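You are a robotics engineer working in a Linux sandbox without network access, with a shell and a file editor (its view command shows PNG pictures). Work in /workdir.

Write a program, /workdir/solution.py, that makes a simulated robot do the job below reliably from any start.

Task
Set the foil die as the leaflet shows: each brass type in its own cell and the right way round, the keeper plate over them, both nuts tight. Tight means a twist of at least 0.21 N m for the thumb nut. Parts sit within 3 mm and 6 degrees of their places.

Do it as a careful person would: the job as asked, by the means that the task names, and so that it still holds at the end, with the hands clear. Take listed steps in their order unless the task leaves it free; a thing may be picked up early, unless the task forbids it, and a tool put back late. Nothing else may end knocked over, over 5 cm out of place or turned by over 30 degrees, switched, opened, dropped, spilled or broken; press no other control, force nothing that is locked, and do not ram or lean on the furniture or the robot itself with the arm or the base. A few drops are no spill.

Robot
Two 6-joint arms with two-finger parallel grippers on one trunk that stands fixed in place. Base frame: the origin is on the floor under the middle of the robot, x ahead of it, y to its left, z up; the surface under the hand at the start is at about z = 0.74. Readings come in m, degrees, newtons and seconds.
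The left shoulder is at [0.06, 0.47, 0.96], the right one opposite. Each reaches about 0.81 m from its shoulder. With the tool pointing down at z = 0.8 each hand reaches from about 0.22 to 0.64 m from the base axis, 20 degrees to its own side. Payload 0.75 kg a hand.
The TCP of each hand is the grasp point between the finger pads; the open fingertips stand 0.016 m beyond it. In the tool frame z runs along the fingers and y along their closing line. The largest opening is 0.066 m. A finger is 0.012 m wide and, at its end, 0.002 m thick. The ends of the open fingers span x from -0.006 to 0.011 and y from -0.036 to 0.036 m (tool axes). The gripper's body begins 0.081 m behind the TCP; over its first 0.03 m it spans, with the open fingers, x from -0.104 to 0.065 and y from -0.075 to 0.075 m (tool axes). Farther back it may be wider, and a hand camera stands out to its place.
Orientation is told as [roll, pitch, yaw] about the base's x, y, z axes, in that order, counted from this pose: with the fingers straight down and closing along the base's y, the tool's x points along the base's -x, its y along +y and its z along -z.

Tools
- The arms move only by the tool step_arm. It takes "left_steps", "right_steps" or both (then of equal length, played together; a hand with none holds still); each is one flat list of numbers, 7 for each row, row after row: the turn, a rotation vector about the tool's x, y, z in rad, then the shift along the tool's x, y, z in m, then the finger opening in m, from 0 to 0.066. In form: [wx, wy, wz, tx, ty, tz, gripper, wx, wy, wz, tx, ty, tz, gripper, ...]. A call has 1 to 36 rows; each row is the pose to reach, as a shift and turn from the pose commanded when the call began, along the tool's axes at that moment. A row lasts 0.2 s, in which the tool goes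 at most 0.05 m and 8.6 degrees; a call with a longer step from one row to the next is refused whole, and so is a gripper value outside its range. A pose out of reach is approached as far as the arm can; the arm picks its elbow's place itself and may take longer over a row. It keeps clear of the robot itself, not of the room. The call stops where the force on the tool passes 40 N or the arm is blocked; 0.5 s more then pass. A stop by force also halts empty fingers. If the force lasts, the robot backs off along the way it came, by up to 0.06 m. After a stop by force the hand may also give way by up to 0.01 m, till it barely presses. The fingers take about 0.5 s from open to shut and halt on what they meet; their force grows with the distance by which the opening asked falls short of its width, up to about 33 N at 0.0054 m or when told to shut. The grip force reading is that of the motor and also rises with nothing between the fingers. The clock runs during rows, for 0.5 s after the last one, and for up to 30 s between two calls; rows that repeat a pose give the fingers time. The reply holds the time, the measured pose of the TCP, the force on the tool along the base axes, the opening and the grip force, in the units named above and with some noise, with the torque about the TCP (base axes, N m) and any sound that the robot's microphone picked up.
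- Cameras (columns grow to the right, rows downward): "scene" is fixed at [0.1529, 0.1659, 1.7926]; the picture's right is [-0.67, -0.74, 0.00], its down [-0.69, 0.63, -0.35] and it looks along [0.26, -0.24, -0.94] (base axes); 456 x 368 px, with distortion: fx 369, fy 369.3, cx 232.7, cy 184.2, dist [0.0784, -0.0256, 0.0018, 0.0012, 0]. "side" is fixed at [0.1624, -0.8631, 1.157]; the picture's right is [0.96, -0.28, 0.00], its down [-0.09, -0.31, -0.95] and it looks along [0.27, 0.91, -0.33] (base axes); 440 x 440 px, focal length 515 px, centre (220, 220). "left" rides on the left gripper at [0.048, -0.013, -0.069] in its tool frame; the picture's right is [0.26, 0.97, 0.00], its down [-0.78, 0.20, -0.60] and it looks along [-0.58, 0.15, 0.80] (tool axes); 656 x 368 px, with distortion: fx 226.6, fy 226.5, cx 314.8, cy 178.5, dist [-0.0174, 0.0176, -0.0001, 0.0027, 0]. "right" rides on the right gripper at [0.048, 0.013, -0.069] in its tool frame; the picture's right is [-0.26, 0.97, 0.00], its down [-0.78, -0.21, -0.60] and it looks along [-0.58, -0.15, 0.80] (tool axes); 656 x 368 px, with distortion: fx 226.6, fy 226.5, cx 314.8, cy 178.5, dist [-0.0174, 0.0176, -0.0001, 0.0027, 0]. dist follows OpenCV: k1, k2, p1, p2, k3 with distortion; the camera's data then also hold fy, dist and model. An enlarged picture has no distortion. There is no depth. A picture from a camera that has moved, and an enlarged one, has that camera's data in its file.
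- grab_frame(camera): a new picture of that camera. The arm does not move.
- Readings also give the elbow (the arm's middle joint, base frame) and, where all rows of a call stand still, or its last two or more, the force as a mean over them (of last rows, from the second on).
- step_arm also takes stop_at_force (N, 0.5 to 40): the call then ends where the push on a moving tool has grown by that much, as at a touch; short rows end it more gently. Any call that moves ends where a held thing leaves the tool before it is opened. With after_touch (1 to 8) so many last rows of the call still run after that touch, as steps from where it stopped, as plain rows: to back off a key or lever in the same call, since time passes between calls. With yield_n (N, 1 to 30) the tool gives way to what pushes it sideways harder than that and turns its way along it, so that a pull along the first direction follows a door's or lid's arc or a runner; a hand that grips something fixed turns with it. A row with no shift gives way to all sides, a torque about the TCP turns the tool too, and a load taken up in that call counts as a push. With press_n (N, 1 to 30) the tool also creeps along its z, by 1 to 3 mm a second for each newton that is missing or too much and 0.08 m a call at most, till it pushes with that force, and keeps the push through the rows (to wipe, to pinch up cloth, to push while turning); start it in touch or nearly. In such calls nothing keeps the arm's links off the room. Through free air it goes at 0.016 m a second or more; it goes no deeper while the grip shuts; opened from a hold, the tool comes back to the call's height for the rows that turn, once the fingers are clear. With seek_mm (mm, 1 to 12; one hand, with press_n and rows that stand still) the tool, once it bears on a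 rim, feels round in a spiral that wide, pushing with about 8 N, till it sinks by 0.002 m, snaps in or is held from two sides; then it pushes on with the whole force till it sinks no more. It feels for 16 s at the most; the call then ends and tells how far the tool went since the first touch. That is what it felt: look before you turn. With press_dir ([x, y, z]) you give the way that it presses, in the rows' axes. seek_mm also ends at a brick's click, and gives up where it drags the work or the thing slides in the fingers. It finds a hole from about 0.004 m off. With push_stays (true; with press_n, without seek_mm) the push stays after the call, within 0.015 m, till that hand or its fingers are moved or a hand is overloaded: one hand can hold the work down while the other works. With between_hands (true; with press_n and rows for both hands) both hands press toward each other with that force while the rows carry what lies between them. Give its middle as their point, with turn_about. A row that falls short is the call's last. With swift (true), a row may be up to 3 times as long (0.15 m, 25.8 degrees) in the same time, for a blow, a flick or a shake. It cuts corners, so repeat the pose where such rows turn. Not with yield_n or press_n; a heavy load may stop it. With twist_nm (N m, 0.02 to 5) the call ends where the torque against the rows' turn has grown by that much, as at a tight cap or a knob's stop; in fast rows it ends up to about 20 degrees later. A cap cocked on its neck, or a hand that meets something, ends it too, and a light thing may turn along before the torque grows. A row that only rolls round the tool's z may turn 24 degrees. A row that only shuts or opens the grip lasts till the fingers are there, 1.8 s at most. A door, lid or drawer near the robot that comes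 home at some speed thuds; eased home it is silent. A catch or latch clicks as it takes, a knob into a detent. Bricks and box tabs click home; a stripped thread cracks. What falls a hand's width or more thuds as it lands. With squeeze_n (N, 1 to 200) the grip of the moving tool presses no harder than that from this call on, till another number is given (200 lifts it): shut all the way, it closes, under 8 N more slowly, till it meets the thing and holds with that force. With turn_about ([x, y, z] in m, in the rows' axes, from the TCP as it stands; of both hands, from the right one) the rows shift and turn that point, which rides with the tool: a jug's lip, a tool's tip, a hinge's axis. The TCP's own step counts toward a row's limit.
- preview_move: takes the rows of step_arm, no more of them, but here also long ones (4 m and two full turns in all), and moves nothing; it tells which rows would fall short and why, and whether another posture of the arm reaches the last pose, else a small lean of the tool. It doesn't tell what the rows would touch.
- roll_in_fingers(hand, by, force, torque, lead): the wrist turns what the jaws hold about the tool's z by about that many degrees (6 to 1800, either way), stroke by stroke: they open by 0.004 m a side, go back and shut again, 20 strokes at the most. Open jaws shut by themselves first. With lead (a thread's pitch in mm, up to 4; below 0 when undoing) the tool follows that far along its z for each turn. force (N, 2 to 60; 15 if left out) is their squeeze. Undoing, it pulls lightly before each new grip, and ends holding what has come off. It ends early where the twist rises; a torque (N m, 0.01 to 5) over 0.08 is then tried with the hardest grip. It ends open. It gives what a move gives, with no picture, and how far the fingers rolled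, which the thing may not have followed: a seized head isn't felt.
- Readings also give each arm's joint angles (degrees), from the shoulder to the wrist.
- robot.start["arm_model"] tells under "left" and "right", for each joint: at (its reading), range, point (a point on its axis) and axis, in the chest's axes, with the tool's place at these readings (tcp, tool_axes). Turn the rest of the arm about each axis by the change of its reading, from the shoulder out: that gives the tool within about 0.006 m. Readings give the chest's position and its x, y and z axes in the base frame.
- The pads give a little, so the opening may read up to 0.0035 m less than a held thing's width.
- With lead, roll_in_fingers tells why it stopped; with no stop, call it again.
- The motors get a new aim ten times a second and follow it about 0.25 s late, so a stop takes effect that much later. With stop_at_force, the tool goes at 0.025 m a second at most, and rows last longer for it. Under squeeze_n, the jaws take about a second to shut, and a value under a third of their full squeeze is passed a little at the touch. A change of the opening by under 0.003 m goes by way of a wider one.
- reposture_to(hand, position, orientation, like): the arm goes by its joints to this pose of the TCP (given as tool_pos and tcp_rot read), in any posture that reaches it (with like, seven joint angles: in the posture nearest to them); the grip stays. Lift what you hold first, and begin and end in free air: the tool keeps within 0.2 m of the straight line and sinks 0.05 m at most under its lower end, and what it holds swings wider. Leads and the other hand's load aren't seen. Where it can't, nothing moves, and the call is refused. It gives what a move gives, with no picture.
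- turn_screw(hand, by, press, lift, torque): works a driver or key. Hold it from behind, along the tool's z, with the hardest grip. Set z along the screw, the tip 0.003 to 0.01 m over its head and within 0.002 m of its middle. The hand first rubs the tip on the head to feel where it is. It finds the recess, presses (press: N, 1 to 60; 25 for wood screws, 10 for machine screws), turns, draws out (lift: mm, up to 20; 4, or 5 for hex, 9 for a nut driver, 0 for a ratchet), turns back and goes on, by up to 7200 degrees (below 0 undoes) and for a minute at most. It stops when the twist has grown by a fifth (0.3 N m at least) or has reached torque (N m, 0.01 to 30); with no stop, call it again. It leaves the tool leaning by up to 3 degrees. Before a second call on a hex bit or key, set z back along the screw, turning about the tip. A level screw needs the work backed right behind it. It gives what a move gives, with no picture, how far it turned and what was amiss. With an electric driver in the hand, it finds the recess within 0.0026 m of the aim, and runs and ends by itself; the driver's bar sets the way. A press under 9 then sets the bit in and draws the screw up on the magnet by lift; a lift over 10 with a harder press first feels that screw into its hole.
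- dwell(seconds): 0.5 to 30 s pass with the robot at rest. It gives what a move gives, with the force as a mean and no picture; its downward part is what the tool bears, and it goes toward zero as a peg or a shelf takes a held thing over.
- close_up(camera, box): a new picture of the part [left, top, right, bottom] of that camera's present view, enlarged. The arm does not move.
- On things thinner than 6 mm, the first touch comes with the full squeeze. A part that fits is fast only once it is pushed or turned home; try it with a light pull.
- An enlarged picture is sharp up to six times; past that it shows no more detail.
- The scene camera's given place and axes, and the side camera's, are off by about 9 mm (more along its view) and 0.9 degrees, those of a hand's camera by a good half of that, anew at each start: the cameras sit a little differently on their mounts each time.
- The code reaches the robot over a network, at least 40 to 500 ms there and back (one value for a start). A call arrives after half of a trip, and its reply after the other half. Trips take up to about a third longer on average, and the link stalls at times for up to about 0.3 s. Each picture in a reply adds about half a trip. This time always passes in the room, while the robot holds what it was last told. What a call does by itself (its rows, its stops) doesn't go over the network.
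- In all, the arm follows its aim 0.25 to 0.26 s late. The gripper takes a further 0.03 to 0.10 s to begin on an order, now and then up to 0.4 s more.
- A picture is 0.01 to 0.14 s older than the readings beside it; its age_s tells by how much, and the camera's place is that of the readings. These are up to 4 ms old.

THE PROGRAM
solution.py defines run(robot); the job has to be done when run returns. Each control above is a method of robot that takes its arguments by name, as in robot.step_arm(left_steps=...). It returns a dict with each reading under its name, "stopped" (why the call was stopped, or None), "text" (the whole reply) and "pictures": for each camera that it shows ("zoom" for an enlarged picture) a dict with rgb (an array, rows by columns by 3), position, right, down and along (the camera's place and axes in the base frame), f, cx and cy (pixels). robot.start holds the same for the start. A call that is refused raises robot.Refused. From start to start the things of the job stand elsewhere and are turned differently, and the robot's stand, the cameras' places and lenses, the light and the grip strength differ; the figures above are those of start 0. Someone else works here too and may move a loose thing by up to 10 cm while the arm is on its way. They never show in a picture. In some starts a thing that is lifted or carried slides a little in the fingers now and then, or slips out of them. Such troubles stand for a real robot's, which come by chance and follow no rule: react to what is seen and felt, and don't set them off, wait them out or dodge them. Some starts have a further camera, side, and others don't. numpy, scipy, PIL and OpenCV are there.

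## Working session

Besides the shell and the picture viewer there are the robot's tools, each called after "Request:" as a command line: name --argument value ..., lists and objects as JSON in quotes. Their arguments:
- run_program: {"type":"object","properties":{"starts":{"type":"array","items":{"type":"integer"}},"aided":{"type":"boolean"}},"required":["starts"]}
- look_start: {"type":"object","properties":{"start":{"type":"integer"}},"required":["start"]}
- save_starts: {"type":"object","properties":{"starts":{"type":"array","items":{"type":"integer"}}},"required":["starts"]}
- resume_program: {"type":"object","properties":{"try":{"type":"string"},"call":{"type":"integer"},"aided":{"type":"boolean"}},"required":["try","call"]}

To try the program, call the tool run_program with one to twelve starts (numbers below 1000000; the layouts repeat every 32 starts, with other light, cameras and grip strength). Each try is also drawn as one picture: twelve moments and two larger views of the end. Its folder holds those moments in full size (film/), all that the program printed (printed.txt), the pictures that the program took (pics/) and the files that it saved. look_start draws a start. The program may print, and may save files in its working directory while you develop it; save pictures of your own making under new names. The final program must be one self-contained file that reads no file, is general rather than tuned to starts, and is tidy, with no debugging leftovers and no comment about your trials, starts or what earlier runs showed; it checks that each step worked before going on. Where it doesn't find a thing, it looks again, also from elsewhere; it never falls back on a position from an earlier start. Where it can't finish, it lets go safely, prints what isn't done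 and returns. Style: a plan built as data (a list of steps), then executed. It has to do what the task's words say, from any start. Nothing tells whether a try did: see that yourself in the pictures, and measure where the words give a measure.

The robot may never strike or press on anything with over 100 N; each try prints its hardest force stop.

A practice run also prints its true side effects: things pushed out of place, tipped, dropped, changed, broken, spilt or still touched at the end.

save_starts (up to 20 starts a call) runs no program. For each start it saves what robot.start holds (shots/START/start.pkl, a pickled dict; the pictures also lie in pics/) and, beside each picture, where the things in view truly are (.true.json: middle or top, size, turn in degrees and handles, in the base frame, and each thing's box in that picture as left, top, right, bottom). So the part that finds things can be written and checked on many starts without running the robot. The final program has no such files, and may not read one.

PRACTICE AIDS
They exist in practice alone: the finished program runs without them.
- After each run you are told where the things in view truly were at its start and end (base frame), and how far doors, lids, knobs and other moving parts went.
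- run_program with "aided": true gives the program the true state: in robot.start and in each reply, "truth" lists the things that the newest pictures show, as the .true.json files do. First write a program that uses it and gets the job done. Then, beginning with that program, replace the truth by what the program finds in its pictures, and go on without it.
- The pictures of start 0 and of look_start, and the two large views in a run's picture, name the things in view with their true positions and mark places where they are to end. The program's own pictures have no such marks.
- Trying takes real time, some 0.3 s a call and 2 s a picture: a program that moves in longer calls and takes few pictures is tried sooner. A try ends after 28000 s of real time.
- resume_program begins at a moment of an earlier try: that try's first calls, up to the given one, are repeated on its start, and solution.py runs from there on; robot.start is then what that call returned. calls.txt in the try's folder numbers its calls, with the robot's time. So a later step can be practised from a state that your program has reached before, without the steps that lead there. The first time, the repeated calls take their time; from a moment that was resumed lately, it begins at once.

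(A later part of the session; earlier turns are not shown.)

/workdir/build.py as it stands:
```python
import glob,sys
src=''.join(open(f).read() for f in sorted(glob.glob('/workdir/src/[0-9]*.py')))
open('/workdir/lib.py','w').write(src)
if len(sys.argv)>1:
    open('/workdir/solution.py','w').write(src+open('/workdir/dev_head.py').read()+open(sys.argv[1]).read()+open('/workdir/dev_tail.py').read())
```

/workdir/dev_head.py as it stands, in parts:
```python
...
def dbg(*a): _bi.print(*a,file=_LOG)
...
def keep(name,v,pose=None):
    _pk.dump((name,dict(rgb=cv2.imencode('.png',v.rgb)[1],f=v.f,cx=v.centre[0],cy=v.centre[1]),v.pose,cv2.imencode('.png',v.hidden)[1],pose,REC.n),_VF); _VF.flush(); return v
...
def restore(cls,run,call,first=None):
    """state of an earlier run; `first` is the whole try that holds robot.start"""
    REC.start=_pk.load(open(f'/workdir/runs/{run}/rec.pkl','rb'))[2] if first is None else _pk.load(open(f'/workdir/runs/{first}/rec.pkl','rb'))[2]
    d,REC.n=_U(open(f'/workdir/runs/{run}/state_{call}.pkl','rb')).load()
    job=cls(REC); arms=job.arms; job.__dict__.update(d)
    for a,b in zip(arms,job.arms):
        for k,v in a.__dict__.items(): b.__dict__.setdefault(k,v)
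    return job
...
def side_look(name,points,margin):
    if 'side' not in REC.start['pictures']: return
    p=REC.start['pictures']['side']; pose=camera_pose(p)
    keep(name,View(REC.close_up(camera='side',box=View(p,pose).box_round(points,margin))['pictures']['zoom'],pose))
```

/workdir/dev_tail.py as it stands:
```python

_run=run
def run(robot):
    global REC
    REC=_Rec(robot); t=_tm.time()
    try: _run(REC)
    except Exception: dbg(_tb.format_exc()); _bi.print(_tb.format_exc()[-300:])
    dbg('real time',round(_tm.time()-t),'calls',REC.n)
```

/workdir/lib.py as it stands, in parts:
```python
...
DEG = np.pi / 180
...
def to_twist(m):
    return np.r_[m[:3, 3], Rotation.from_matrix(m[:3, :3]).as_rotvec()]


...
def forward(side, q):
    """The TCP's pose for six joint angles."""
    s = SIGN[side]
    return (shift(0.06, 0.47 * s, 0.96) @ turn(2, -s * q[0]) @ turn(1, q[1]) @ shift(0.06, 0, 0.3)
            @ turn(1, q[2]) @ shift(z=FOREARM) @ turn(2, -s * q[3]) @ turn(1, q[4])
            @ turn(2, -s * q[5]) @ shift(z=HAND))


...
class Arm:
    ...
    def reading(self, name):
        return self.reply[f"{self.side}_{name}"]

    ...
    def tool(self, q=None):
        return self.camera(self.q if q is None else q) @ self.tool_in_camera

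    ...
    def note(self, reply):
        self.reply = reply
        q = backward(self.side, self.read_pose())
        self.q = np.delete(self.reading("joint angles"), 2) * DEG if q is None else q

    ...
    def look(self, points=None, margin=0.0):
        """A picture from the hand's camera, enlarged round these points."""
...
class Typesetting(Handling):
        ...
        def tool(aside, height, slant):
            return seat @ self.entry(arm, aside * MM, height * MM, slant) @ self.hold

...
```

View /workdir/v/a.png

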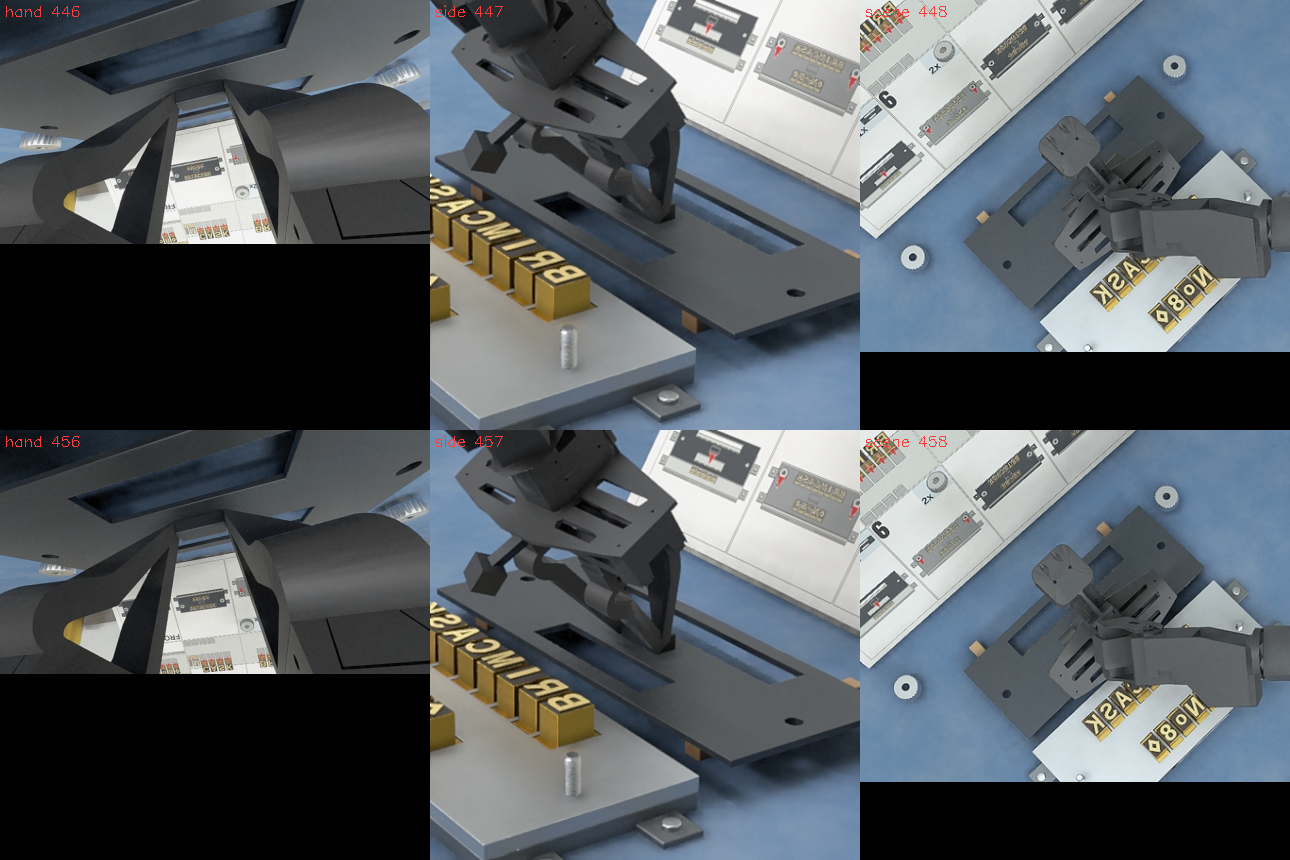

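```bash
cd /workdir && cat > e14.py <<'E'
def run(robot):
    job=restore(Job,'024_start105',431); REC.n=445
    R=[]; f=open('/workdir/runs/024_start105/rec.pkl','rb')
    for _ in range(446): R.append(_pk.load(f))
    l,r=job.arms
    r.note(R[445][2]); r.opening=0
    def row(dq,op,n=6):
        T=forward('right',r.q); s=to_twist(inv(T)@forward('right',r.q+np.array(dq)*DEG))
        r.note(robot.step_arm(right_steps=[*s[3:],*s[:3],op]*n)); dbg(dq,op,np.delete(r.reading('joint angles'),2),r.reading('tool_pos'),r.reading('contact_force'),r.reading('torque'))
    up=np.array([0,-0.8,-0.1,0.2,0.5,-0.3])
    row(0*up,0.046)
    for k in range(4): row(up,0.046)
    for k in range(4): row(-up,0.046)
    row([0,1.4,0,0,0,0],0.046); row([0,-1.4,0,0,0,0],0.046)
    row(0*up,0)
    for k in range(8): row([0,-0.7,-0.12,0,0,0],0)
    keep('hand',r.look()); side_look('side',r.tool()[:3,3],0.13)
E
python3 build.py e14.py
```

```text
(no output)
```

Request:
resume_program --try "024_start105" --call 445

```text
start 105: the program ran to its end; ended at 1137 s after 22 calls; force stops 1, the hardest at 40 N; side effects: fd keeper is still touched; picture: runs/029_start105/film.png
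truly, at the start (base frame, m): letter b type middle [0.563, -0.292, 0.754], turned -146.0 degrees; letter r type middle [0.452, 0.153, 0.754], turned -35.0 degrees; letter i type middle [0.629, 0.139, 0.754], turned 118.0 degrees; letter m type middle [0.513, -0.346, 0.754], turned -25.0 degrees; letter c type middle [0.398, 0.173, 0.754], turned -157.0 degrees; letter a type middle [0.395, -0.461, 0.754], turned -96.0 degrees; letter s type middle [0.66, 0.229, 0.754], turned -147.0 degrees; letter k type middle [0.256, -0.148, 0.754], turned -75.0 degrees; diamond type middle [0.531, 0.256, 0.754], turned 177.0 degrees; letter n type middle [0.514, -0.244, 0.754], turned -55.0 degrees; letter o type middle [0.442, 0.229, 0.754], turned 127.0 degrees; figure eight type middle [0.415, -0.245, 0.754], turned -112.0 degrees; diamond type middle [0.521, 0.144, 0.754], turned -28.0 degrees; keeper plate middle [0.62, -0.043, 0.761], turned -89.0 degrees; thumb nut middle [0.687, 0.142, 0.75], turned 107.0 degrees; thumb nut middle [0.646, -0.222, 0.75], turned -91.0 degrees
truly, at the end (base frame, m): letter b type middle [0.506, -0.12, 0.764], turned -90.0 degrees; letter r type middle [0.506, -0.101, 0.764], turned -90.0 degrees; letter i type middle [0.506, -0.08, 0.764], turned 90.0 degrees; letter m type middle [0.506, -0.06, 0.764], turned -90.0 degrees; letter c type middle [0.506, -0.04, 0.764], turned -90.0 degrees; letter a type middle [0.506, -0.02, 0.764], turned -90.0 degrees; letter s type middle [0.506, 0.0, 0.764], turned -90.0 degrees; letter k type middle [0.506, 0.02, 0.764], turned -90.0 degrees; diamond type middle [0.444, -0.09, 0.764], turned 90.0 degrees; letter n type middle [0.444, -0.071, 0.764], turned 90.0 degrees; letter o type middle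 [0.444, -0.05, 0.764], turned -89.0 degrees; figure eight type middle [0.444, -0.03, 0.764], turned -89.0 degrees; diamond type middle [0.444, -0.01, 0.764], turned -90.0 degrees; keeper plate middle [0.614, -0.043, 0.775], turned -89.0 degrees; thumb nut middle [0.687, 0.142, 0.75], turned 107.0 degrees; thumb nut middle [0.646, -0.222, 0.75], turned -91.0 degrees
```

```bash
cd /workdir && cat runs/029_start105/log.txt | cut -c1-200
```

```text
[ 0. -0. -0.  0.  0. -0.] 0.046 [ 43.3  67.8  37.3 -26.9  49.2  59.6] [0.6022, -0.0524, 0.7757] [7.8, 9.0, -1.5] [-0.26, 0.09, -0.11]
[ 0.  -0.8 -0.1  0.2  0.5 -0.3] 0.046 [ 43.3  67.8  37.  -26.8  49.8  59.4] [0.6023, -0.0533, 0.7774] [12.9, 13.4, -3.8] [-0.11, 0.18, -0.11]
[ 0.  -0.8 -0.1  0.2  0.5 -0.3] 0.046 [ 43.3  67.7  36.7 -26.6  50.6  58.9] [0.6017, -0.0544, 0.7787] [-0.1, -1.3, -5.6] [0.14, -0.2, 0.13]
[ 0.  -0.8 -0.1  0.2  0.5 -0.3] 0.046 [ 43.3  67.   36.6 -26.3  51.   58.8] [0.6021, -0.0532, 0.7868] [12.2, 11.8, -6.0] [-0.05, 0.18, -0.05]
[ 0.  -0.8 -0.1  0.2  0.5 -0.3] 0.046 [ 43.3  66.2  36.2 -26.1  51.6  58.6] [0.604, -0.0517, 0.7987] [19.4, 18.1, -5.0] [-0.21, 0.14, -0.13]
[-0.   0.8  0.1 -0.2 -0.5  0.3] 0.046 [ 43.3  66.1  36.6 -26.6  51.1  59.2] [0.6046, -0.0519, 0.7981] [10.9, 9.1, -2.7] [0.05, 0.06, 0.01]
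[-0.   0.8  0.1 -0.2 -0.5  0.3] 0.046 [ 43.3  66.1  37.1 -26.7  50.2  59.3] [0.6044, -0.0511, 0.7959] [12.2, 10.8, -1.4] [-0.2, 0.13, -0.06]
[-0.   0.8  0.1 -0.2 -0.5  0.3] 0.046 [ 43.3  66.1  37.6 -26.7  49.5  59.6] [0.6042, -0.0504, 0.7934] [-1.5, -2.4, 1.6] [-0.08, 0.14, -0.02]
[-0.   0.8  0.1 -0.2 -0.5  0.3] 0.046 [ 43.3  66.1  37.7 -27.4  48.9  60.4] [0.6056, -0.0501, 0.7935] [4.8, 4.5, 1.7] [-0.13, 0.26, -0.13]
[0, 1.4, 0, 0, 0, 0] 0.046 [ 43.4  67.4  38.  -27.3  48.7  60.7] [0.6022, -0.0528, 0.7766] [-4.9, -4.9, 3.9] [0.02, 0.06, -0.04]
[0, -1.4, 0, 0, 0, 0] 0.046 [ 43.4  67.5  38.  -27.3  48.7  60.4] [0.6019, -0.053, 0.7761] [11.4, 10.0, -1.3] [-0.12, 0.23, -0.15]
[ 0. -0. -0.  0.  0. -0.] 0 [ 43.4  67.4  37.8 -27.3  48.9  60.4] [0.6026, -0.0526, 0.7779] [11.8, 12.2, -0.4] [-0.18, 0.31, -0.16]
[0, -0.7, -0.12, 0, 0, 0] 0 [ 43.4  67.4  37.6 -27.2  49.1  60.5] [0.6023, -0.0526, 0.7789] [12.7, 11.8, -4.5] [-0.14, 0.19, -0.14]
[0, -0.7, -0.12, 0, 0, 0] 0 [ 43.4  67.4  37.6 -27.1  49.2  60.1] [0.6021, -0.0525, 0.7792] [5.8, 5.1, -5.7] [-0.08, -0.01, -0.02]
[0, -0.7, -0.12, 0, 0, 0] 0 [ 43.4  67.3  37.4 -27.1  49.4  60.2] [0.6029, -0.0518, 0.7814] [6.8, 6.4, -7.6] [-0.02, 0.1, -0.06]
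[0, -0.7, -0.12, 0, 0, 0] 0 [ 43.4  67.1  37.3 -27.1  49.2  60. ] [0.6035, -0.0508, 0.7839] [3.9, 4.0, -8.5] [0.07, -0.13, 0.05]
[0, -0.7, -0.12, 0, 0, 0] 0 [ 43.4  67.   36.6 -27.1  49.8  60.1] [0.6049, -0.0502, 0.7894] [1.1, 0.8, -9.5] [0.12, -0.17, 0.08]
[0, -0.7, -0.12, 0, 0, 0] 0 [ 43.4  66.9  36.6 -27.1  49.6  60.1] [0.6052, -0.0493, 0.7907] [23.8, 23.8, -13.7] [-0.17, 0.14, -0.1]
[0, -0.7, -0.12, 0, 0, 0] 0 [ 43.4  66.8  36.6 -26.9  49.6  59.8] [0.6051, -0.0487, 0.7917] [16.9, 15.6, -14.4] [0.01, -0.03, 0.01]
  #465 STOPPED step_arm stopped in row 2 (right hand): the force on the tool passed its limit at 40 N (the readings are from after the stop); the commanded pose is now the measured one
[0, -0.7, -0.12, 0, 0, 0] 0 [ 43.4  66.8  36.6 -26.8  49.4  60.1] [0.6052, -0.048, 0.792] [7.7, 7.6, -1.8] [-0.18, 0.1, -0.06]
real time 19 calls 467
```

```bash
cd /workdir && ls && wc -l src/* && cat build.py && cat src/10_geometry.py src/20_arm.py
```

```text
__pycache__
build.py
dc.py
dev_head.py
dev_tail.py
devlib.py
diefit.pkl
dies.pkl
e1.py
e10.py
e11.py
e12.py
e13.py
e14.py
e2.py
e3.py
e3_.py
e4.py
e5.py
e6.py
e7.py
e8.py
e9.py
exp.py
glyphs.pkl
kin.py
lib.py
m1.py
m10.py
m11.py
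m12.py
m2.py
m3.py
m4.py
m5.py
m6.py
m7.py
m8.py
m9.py
meas.py
nf.py
pics
polys.pkl
rec.py
runs
shots
solution.py
src
st.py
start0
sv.py
t1.py
t2.py
t3.py
tq.py
tr.py
v
vis.py
whole.py
   90 src/10_geometry.py
  255 src/20_arm.py
  192 src/30_view.py
   34 src/40_die.py
  111 src/45_type.py
   43 src/47_keeper_nut.py
   44 src/50_calibration.py
  194 src/60_bench.py
  229 src/70_types.py
  119 src/80_keeper.py
  137 src/85_nuts.py
   52 src/90_plan.py
 1500 total
import glob,sys
src=''.join(open(f).read() for f in sorted(glob.glob('/workdir/src/[0-9]*.py')))
open('/workdir/lib.py','w').write(src)
if len(sys.argv)>1:
    open('/workdir/solution.py','w').write(src+open('/workdir/dev_head.py').read()+open(sys.argv[1]).read()+open('/workdir/dev_tail.py').read())
import collections
import functools
import itertools

import cv2
import numpy as np
from numpy.linalg import inv, norm
from scipy.spatial.transform import Rotation

MM = 1e-3
DEG = np.pi / 180
UP = np.array([0.0, 0.0, 1.0])
TABLE = 0.74


class Trouble(Exception):
    """A step did not work."""


# ---------------------------------------------------------------- geometry

def frame(rot=None, pos=(0, 0, 0)):
    m = np.eye(4)
    if rot is not None:
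        m[:3, :3] = rot
    m[:3, 3] = pos
    return m


def shift(x=0.0, y=0.0, z=0.0):
    return frame(pos=(x, y, z))


def turn(axis, angle):
    """The frame turned about axis 0, 1 or 2."""
    m = np.eye(4)
    i, j = (axis + 1) % 3, (axis + 2) % 3
    m[i, i] = m[j, j] = np.cos(angle)
    m[j, i] = np.sin(angle)
    m[i, j] = -m[j, i]
    return m


def flat(x, y, z, yaw=0.0):
    return shift(x, y, z) @ turn(2, yaw)


def yaw_of(m):
    return np.arctan2(m[1, 0], m[0, 0])


def tilt_of(m):
    return np.arccos(np.clip(m[2, 2], -1, 1))


def wrap(angle):
    return (angle + np.pi) % (2 * np.pi) - np.pi


def from_twist(v):
    return frame(cv2.Rodrigues(np.array(v[3:], float))[0], v[:3])


def to_twist(m):
    return np.r_[m[:3, 3], Rotation.from_matrix(m[:3, :3]).as_rotvec()]


def carry(m, points):
    return np.asarray(points) @ m[:3, :3].T + m[:3, 3]


def blend(a, b, part):
    return a @ from_twist(to_twist(inv(a) @ b) * part)


def box_corners(low, high):
    return np.array([[x, y, z] for x in (low[0], high[0]) for y in (low[1], high[1])
                     for z in (low[2], high[2])], float)


def least_squares(residual, x, rounds, soft=None):
    """Gauss-Newton; residuals well beyond `soft` count less and less."""
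    for k in range(rounds):
        r = residual(x)
        jac = np.column_stack([(residual(x + 1e-6 * e) - r) * 1e6 for e in np.eye(len(x))])
        w = 1 / (1 + (r / soft) ** 2) if soft and k > 1 else np.ones(len(r))
        x = x - np.linalg.solve(jac.T @ (jac * w[:, None]), jac.T @ (w * r))
    return x


# ---------------------------------------------------------------- the arms

FINGERS_DOWN = turn(1, np.pi)
UPPER_ARM, ELBOW_SET, FOREARM, HAND = np.hypot(0.3, 0.06), np.arctan2(0.06, 0.3), 0.3, 0.1997
JOINT_LOW = np.array([-175, -104, 14, -175, 4, -175]) * DEG
JOINT_HIGH = np.array([175, 70, 160, 175, 126, 175]) * DEG
JOINT_SPARE = np.array([3, 1.5, 11, 60, 6, 3]) * DEG
STIFFNESS = np.array([43, 200, 300, 30, 40, 10])
OPEN = 0.066
TIP = shift(0.004, 0, 0.016)
SIGN = {"left": 1, "right": -1}


def forward(side, q):
    """The TCP's pose for six joint angles."""
    s = SIGN[side]
    return (shift(0.06, 0.47 * s, 0.96) @ turn(2, -s * q[0]) @ turn(1, q[1]) @ shift(0.06, 0, 0.3)
            @ turn(1, q[2]) @ shift(z=FOREARM) @ turn(2, -s * q[3]) @ turn(1, q[4])
            @ turn(2, -s * q[5]) @ shift(z=HAND))


def backward(side, pose):
    """The joint angles, elbow up, for a pose of the TCP; None beyond reach."""
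    s = SIGN[side]
    w = pose[:3, 3] - pose[:3, 2] * HAND - (0.06, 0.47 * s, 0.96)
    c = (w @ w - UPPER_ARM ** 2 - FOREARM ** 2) / (2 * UPPER_ARM * FOREARM)
    if abs(c) > 1:
        return None
    bend = np.arccos(c)
    lean = np.arctan2(np.hypot(w[0], w[1]), w[2]) - np.arctan2(FOREARM * np.sin(bend), UPPER_ARM + FOREARM * c)
    swing = np.arctan2(w[1], w[0])
    r = turn(1, -lean - bend) @ turn(2, -swing) @ pose
    return np.array([-s * swing, lean - ELBOW_SET, bend + ELBOW_SET, -s * np.arctan2(r[1, 2], r[0, 2]),
                     np.arccos(np.clip(r[2, 2], -1, 1)), -s * np.arctan2(r[2, 1], -r[2, 0])])


def camera_pose(picture):
    u, _, v = np.linalg.svd(np.column_stack([picture[k] for k in ("right", "down", "along")]))
    return frame(u @ v, picture["position"])


def finger_points(opening):
    """Cross-sections of both fingers in the tool frame, from the tip up."""
    sections = [(0.016, -0.001, 0.009, 0, 0.0016), (0.008, -0.0036, 0.0107, 0.0007, 0.005),
                (0, -0.0062, 0.0124, 0.0014, 0.0083), (-0.016, -0.0115, 0.0155, 0.0028, 0.015),
                (-0.033, -0.019, 0.019, 0.003, 0.022), (-0.05, -0.03, 0.027, 0.003, 0.026),
                (-0.065, -0.025, 0.025, 0.003, 0.026)]
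    one = np.array([[[x, opening / 2 + y, z] for x in (x0, (x0 + x1) / 2, x1) for y in (y0, y1)]
                    for z, x0, x1, y0, y1 in sections])
    return np.array([one, one * (1, -1, 1)])


HAND_BODY = np.array([[x, y, -0.066] for x in (-0.03, 0.03) for y in np.linspace(-0.077, 0.077, 9)]
                     + [[x, y, z] for x, z in ((0.048, -0.064), (0.065, -0.078)) for y in (-0.026, 0, 0.026)]
                     + [[x, y, z] for x, z in ((-0.07, -0.1), (-0.105, -0.085), (-0.122, -0.115), (-0.08, -0.14))
                        for y in (-0.03, 0, 0.03)])


@functools.lru_cache(None)
def hand_points(opening):
    """Points all over the hand, in the tool frame."""
    fingers = finger_points(opening)
    between = [fingers[:, :-1] * part + fingers[:, 1:] * (1 - part) for part in (1, 0.5)]
    return np.vstack([points.reshape(-1, 3) for points in between] + [HAND_BODY])


def leaning(heading, lean, roll=0.0):
    """The tool with its fingers slanting toward `heading`; without roll its camera is on the lower side."""
    return turn(2, heading) @ turn(1, -lean) @ FINGERS_DOWN @ turn(2, roll)


class Arm:
    """One arm: its calibrated model, and moves that allow for the joints' friction.

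    Joint angles are always those that the motors read; poses are true ones.
    """

    def __init__(self, robot, side):
        self.robot, self.side = robot, side
        self.reply = robot.start
        self.opening = OPEN
        self.shoulder = np.array([0.06, 0.47 * SIGN[side], 0.96])
        seen = camera_pose(robot.start["pictures"][side])
        self.told_mount = frame((inv(self.read_pose()) @ seen)[:3, :3], (0.0478, -0.0127 * SIGN[side], -0.0691))
        self.told_offset = frame(pos=self.read_pose()[:3, 3] - (seen @ inv(self.told_mount))[:3, 3])
        self.errors = np.zeros(18)
        self.base, self.mount, self.tool_in_camera = np.eye(4), self.told_mount, inv(self.told_mount)
        self.q = self.aim = backward(side, self.read_pose())
        self.lag = np.array([[0.15, -0.3, 0.2, 0.15, 0.15, 0.2], [-0.15, -2.7, -0.6, -0.15, -0.3, -0.2]]) * DEG
        self.lag_samples = np.zeros((2, 6))
        self.weight = 0.0

    def read_pose(self):
        rot = Rotation.from_euler("xyz", self.reply[self.side + "_tcp_rot"], degrees=True).as_matrix()
        return frame(rot, self.reply[self.side + "_tool_pos"]) @ FINGERS_DOWN

    def reading(self, name):
        return self.reply[f"{self.side}_{name}"]

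    def set_errors(self, errors):
        """Six numbers each for the shoulder's place, the joints' zeros and the camera's mount."""
        shoulder = frame(pos=self.shoulder)
        self.errors = errors
        self.base = shoulder @ from_twist(errors[:6]) @ inv(shoulder)
        self.mount = self.told_mount @ from_twist(errors[12:])

    def camera(self, q):
        return self.base @ forward(self.side, q + self.errors[6:12]) @ self.mount

    def tool(self, q=None):
        return self.camera(self.q if q is None else q) @ self.tool_in_camera

    def joints(self, pose, spare=1.0):
        """The joint angles for a pose of the tool; None if they are not well within their ranges."""
        q = backward(self.side, inv(self.base) @ pose @ inv(self.mount @ self.tool_in_camera))
        if q is None:
            return None
        q = q - self.errors[6:12]
        q[5] = wrap(q[5])
        inside = (q > JOINT_LOW + spare * JOINT_SPARE) & (q < JOINT_HIGH - spare * JOINT_SPARE)
        return q if inside.all() else None

    def note(self, reply):
        self.reply = reply
        q = backward(self.side, self.read_pose())
        self.q = np.delete(self.reading("joint angles"), 2) * DEG if q is None else q

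    def reposture(self, q):
        """Goes to these joint angles by an absolute order, so that the commanded pose is known."""
        pose = forward(self.side, q)
        angles = Rotation.from_matrix((pose @ FINGERS_DOWN)[:3, :3]).as_euler("xyz", degrees=True)
        self.note(self.robot.reposture_to(hand=self.side, position=pose[:3, 3].tolist(), orientation=angles.tolist(),
                                          like=np.insert(q / DEG, 2, 0).tolist()))
        self.aim = q

    def send(self, aims, **options):
        """Plays rows of commanded joint angles; rows are added where a step would be too long."""
        poses = [(self.aim, forward(self.side, self.aim))]
        for aim in np.clip(aims, JOINT_LOW + 0.1 * DEG, JOINT_HIGH - 0.1 * DEG):
            last, pose = poses[-1]
            step = to_twist(inv(pose) @ forward(self.side, aim))
            count = int(max(norm(step[:3]) / 0.042, norm(step[3:]) / (7.5 * DEG))) + 1
            for k in range(1, count + 1):
                between = last + (aim - last) * k / count
                poses.append((between, forward(self.side, between)))
        for first in range(1, len(poses), 36):
            start, rows = inv(poses[first - 1][1]), []
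            for self.aim, pose in poses[first:first + 36]:
                step = to_twist(start @ pose)
                rows += [*step[3:].tolist(), *step[:3].tolist(), float(self.opening)]
            self.note(self.robot.step_arm(**{self.side + "_steps": rows}, **options))
            if self.reply["stopped"]:
                return

    def load_factor(self, q):
        """The shoulder's friction grows as the arm reaches out."""
        reach = UPPER_ARM * np.sin(q[1] + ELBOW_SET) + FOREARM * np.sin(q[1] + q[2])
        return np.array([1, np.clip(reach / 0.56, 0.45, 1.1), 1, 1, 1, 1])

    def sag(self, q):
        """How far the joints give under the weight in the hand."""
        if not self.weight:
            return 0
        heights = np.array([(forward(self.side, q + 1e-4 * e) @ TIP)[2, 3] for e in np.eye(7, 6)])
        return self.weight * (heights[:6] - heights[6]) * 1e4 / STIFFNESS

    def rest_aim(self, q):
        """The command under which friction holds the joints at q."""
        return q + self.lag.mean(0) * self.load_factor(q) + self.sag(q)

    def follow(self, path, hold=4, free=True):
        """Runs along joint angles, leading each joint by its friction lag, which moves in free air teach."""
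        aims, last = [], self.q
        heading = np.zeros(6)
        for q in path:
            heading = np.where(abs(q - last) > 0.02 * DEG, np.sign(q - last), heading)
            lag = np.where(heading > 0, self.lag[0], np.where(heading < 0, self.lag[1], self.lag.mean(0)))
            aims.append(q + lag * self.load_factor(q) + self.sag(q))
            last = q
        far = abs(last - self.q) > 0.15 * DEG
        before = self.q
        self.send(aims + [aims[-1]] * hold + [self.rest_aim(last)] * free)
        note('follow', self.side, before, last, aims[-1], heading, self.q, hold, free, self.opening, self.reading("opening"), len(path))
        if self.reply["stopped"]:
            self.reposture(self.rest_aim(self.q))
            raise Trouble(f"the {self.side} arm was stopped")
        if free and hold:
            for row, went in enumerate((far & (heading > 0), far & (heading < 0))):
                self.lag_samples[row] += went
                gain = np.maximum(0.25, 1.5 / (self.lag_samples[row] + 0.5))
                self.lag[row] += went * gain * np.clip(last - self.q, -DEG, DEG) / self.load_factor(last)

    def arc(self, q, rise=0.0):
        """A path to joint angles that eases in and out, with the shoulder raised by `rise` half way."""
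        travel = norm(forward(self.side, q)[:3, 3] - forward(self.side, self.q)[:3, 3]) + 0.6 * rise
        count = int(max(travel / 0.026, abs(q - self.q).sum() / (10 * DEG), abs(q - self.q).max() / (5.5 * DEG))) + 2
        part = np.linspace(0, 1, count + 1)[1:]
        path = self.q + np.outer(part - 0.1 * np.sin(2 * np.pi * part), q - self.q)
        return path + np.outer(np.sin(np.pi * part), (0, -rise, 0.4 * rise, 0, 0, 0))

    def line(self, poses, step=0.004, start=None):
        """Joint angles along straight lines through these poses."""
        path, last = [], self.tool() if start is None else start
        for pose in poses:
            move = to_twist(inv(last) @ pose)
            count = int(max(norm(move[:3]) / step, norm(move[3:]) / (step * 8))) + 1
            path += [self.joints(blend(last, pose, k / count), spare=0) for k in range(1, count + 1)]
            last = pose
        if any(q is None for q in path):
            raise Trouble(f"beyond the {self.side} arm's reach")
        return path

    def glide(self, *poses, step=0.004, hold=4, free=True):
        self.follow(self.line(poses, step), hold, free)

    def settle(self, pose, within, tries=3):
        """Corrects until the fingertips are this near to their place."""
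        for _ in range(tries):
            if norm((self.tool() @ TIP - pose @ TIP)[:3, 3]) < within:
                return
            self.glide(pose, step=0.01)

    def set_opening(self, opening, **options):
        """Works the fingers while the arm rests."""
        self.opening = opening
        self.send([self.rest_aim(self.q)] * 3, **options)

    def heading(self, point):
        return np.arctan2(point[1] - self.shoulder[1], point[0] - self.shoulder[0])

    def viewpoints(self, target, distances):
        """Joint angles that put the target between the open fingers in the picture, each with the view's slant."""
        for lean, aside, roll, down in itertools.product((-10, 5, 20, 35), (-20, 0, 20), range(-150, 151, 30), (-0.4, 0)):
            tool = turn(2, self.heading(target)) @ turn(0, aside * DEG) @ leaning(0, lean * DEG, roll * DEG)
            camera = tool @ inv(self.tool_in_camera)
            ray = camera[:3, :3] @ (0, down, 1) / np.hypot(down, 1)
            for distance in distances:
                q = self.joints(frame(tool[:3, :3], target - distance * ray - camera[:3, 3]), spare=1.3)
                if q is not None:
                    yield q, np.arccos(-ray[2])

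    def look(self, points=None, margin=0.0):
        """A picture from the hand's camera, enlarged round these points."""
        start = self.robot.start["pictures"][self.side]
        box = View(start, self.camera(self.q)).box_round(points, margin)
        picture = self.robot.close_up(camera=self.side, box=box)["pictures"]["zoom"]
        q = backward(self.side, self.told_offset @ camera_pose(picture) @ inv(self.told_mount))
        self.q = self.q if q is None else q
        view = View(picture, self.camera(self.q))
        for finger in finger_points(self.reading("opening")):
            for k in range(len(finger) - 1):
                view.hide(carry(self.tool(), finger[k:k + 2].reshape(-1, 3)))
        return view
```

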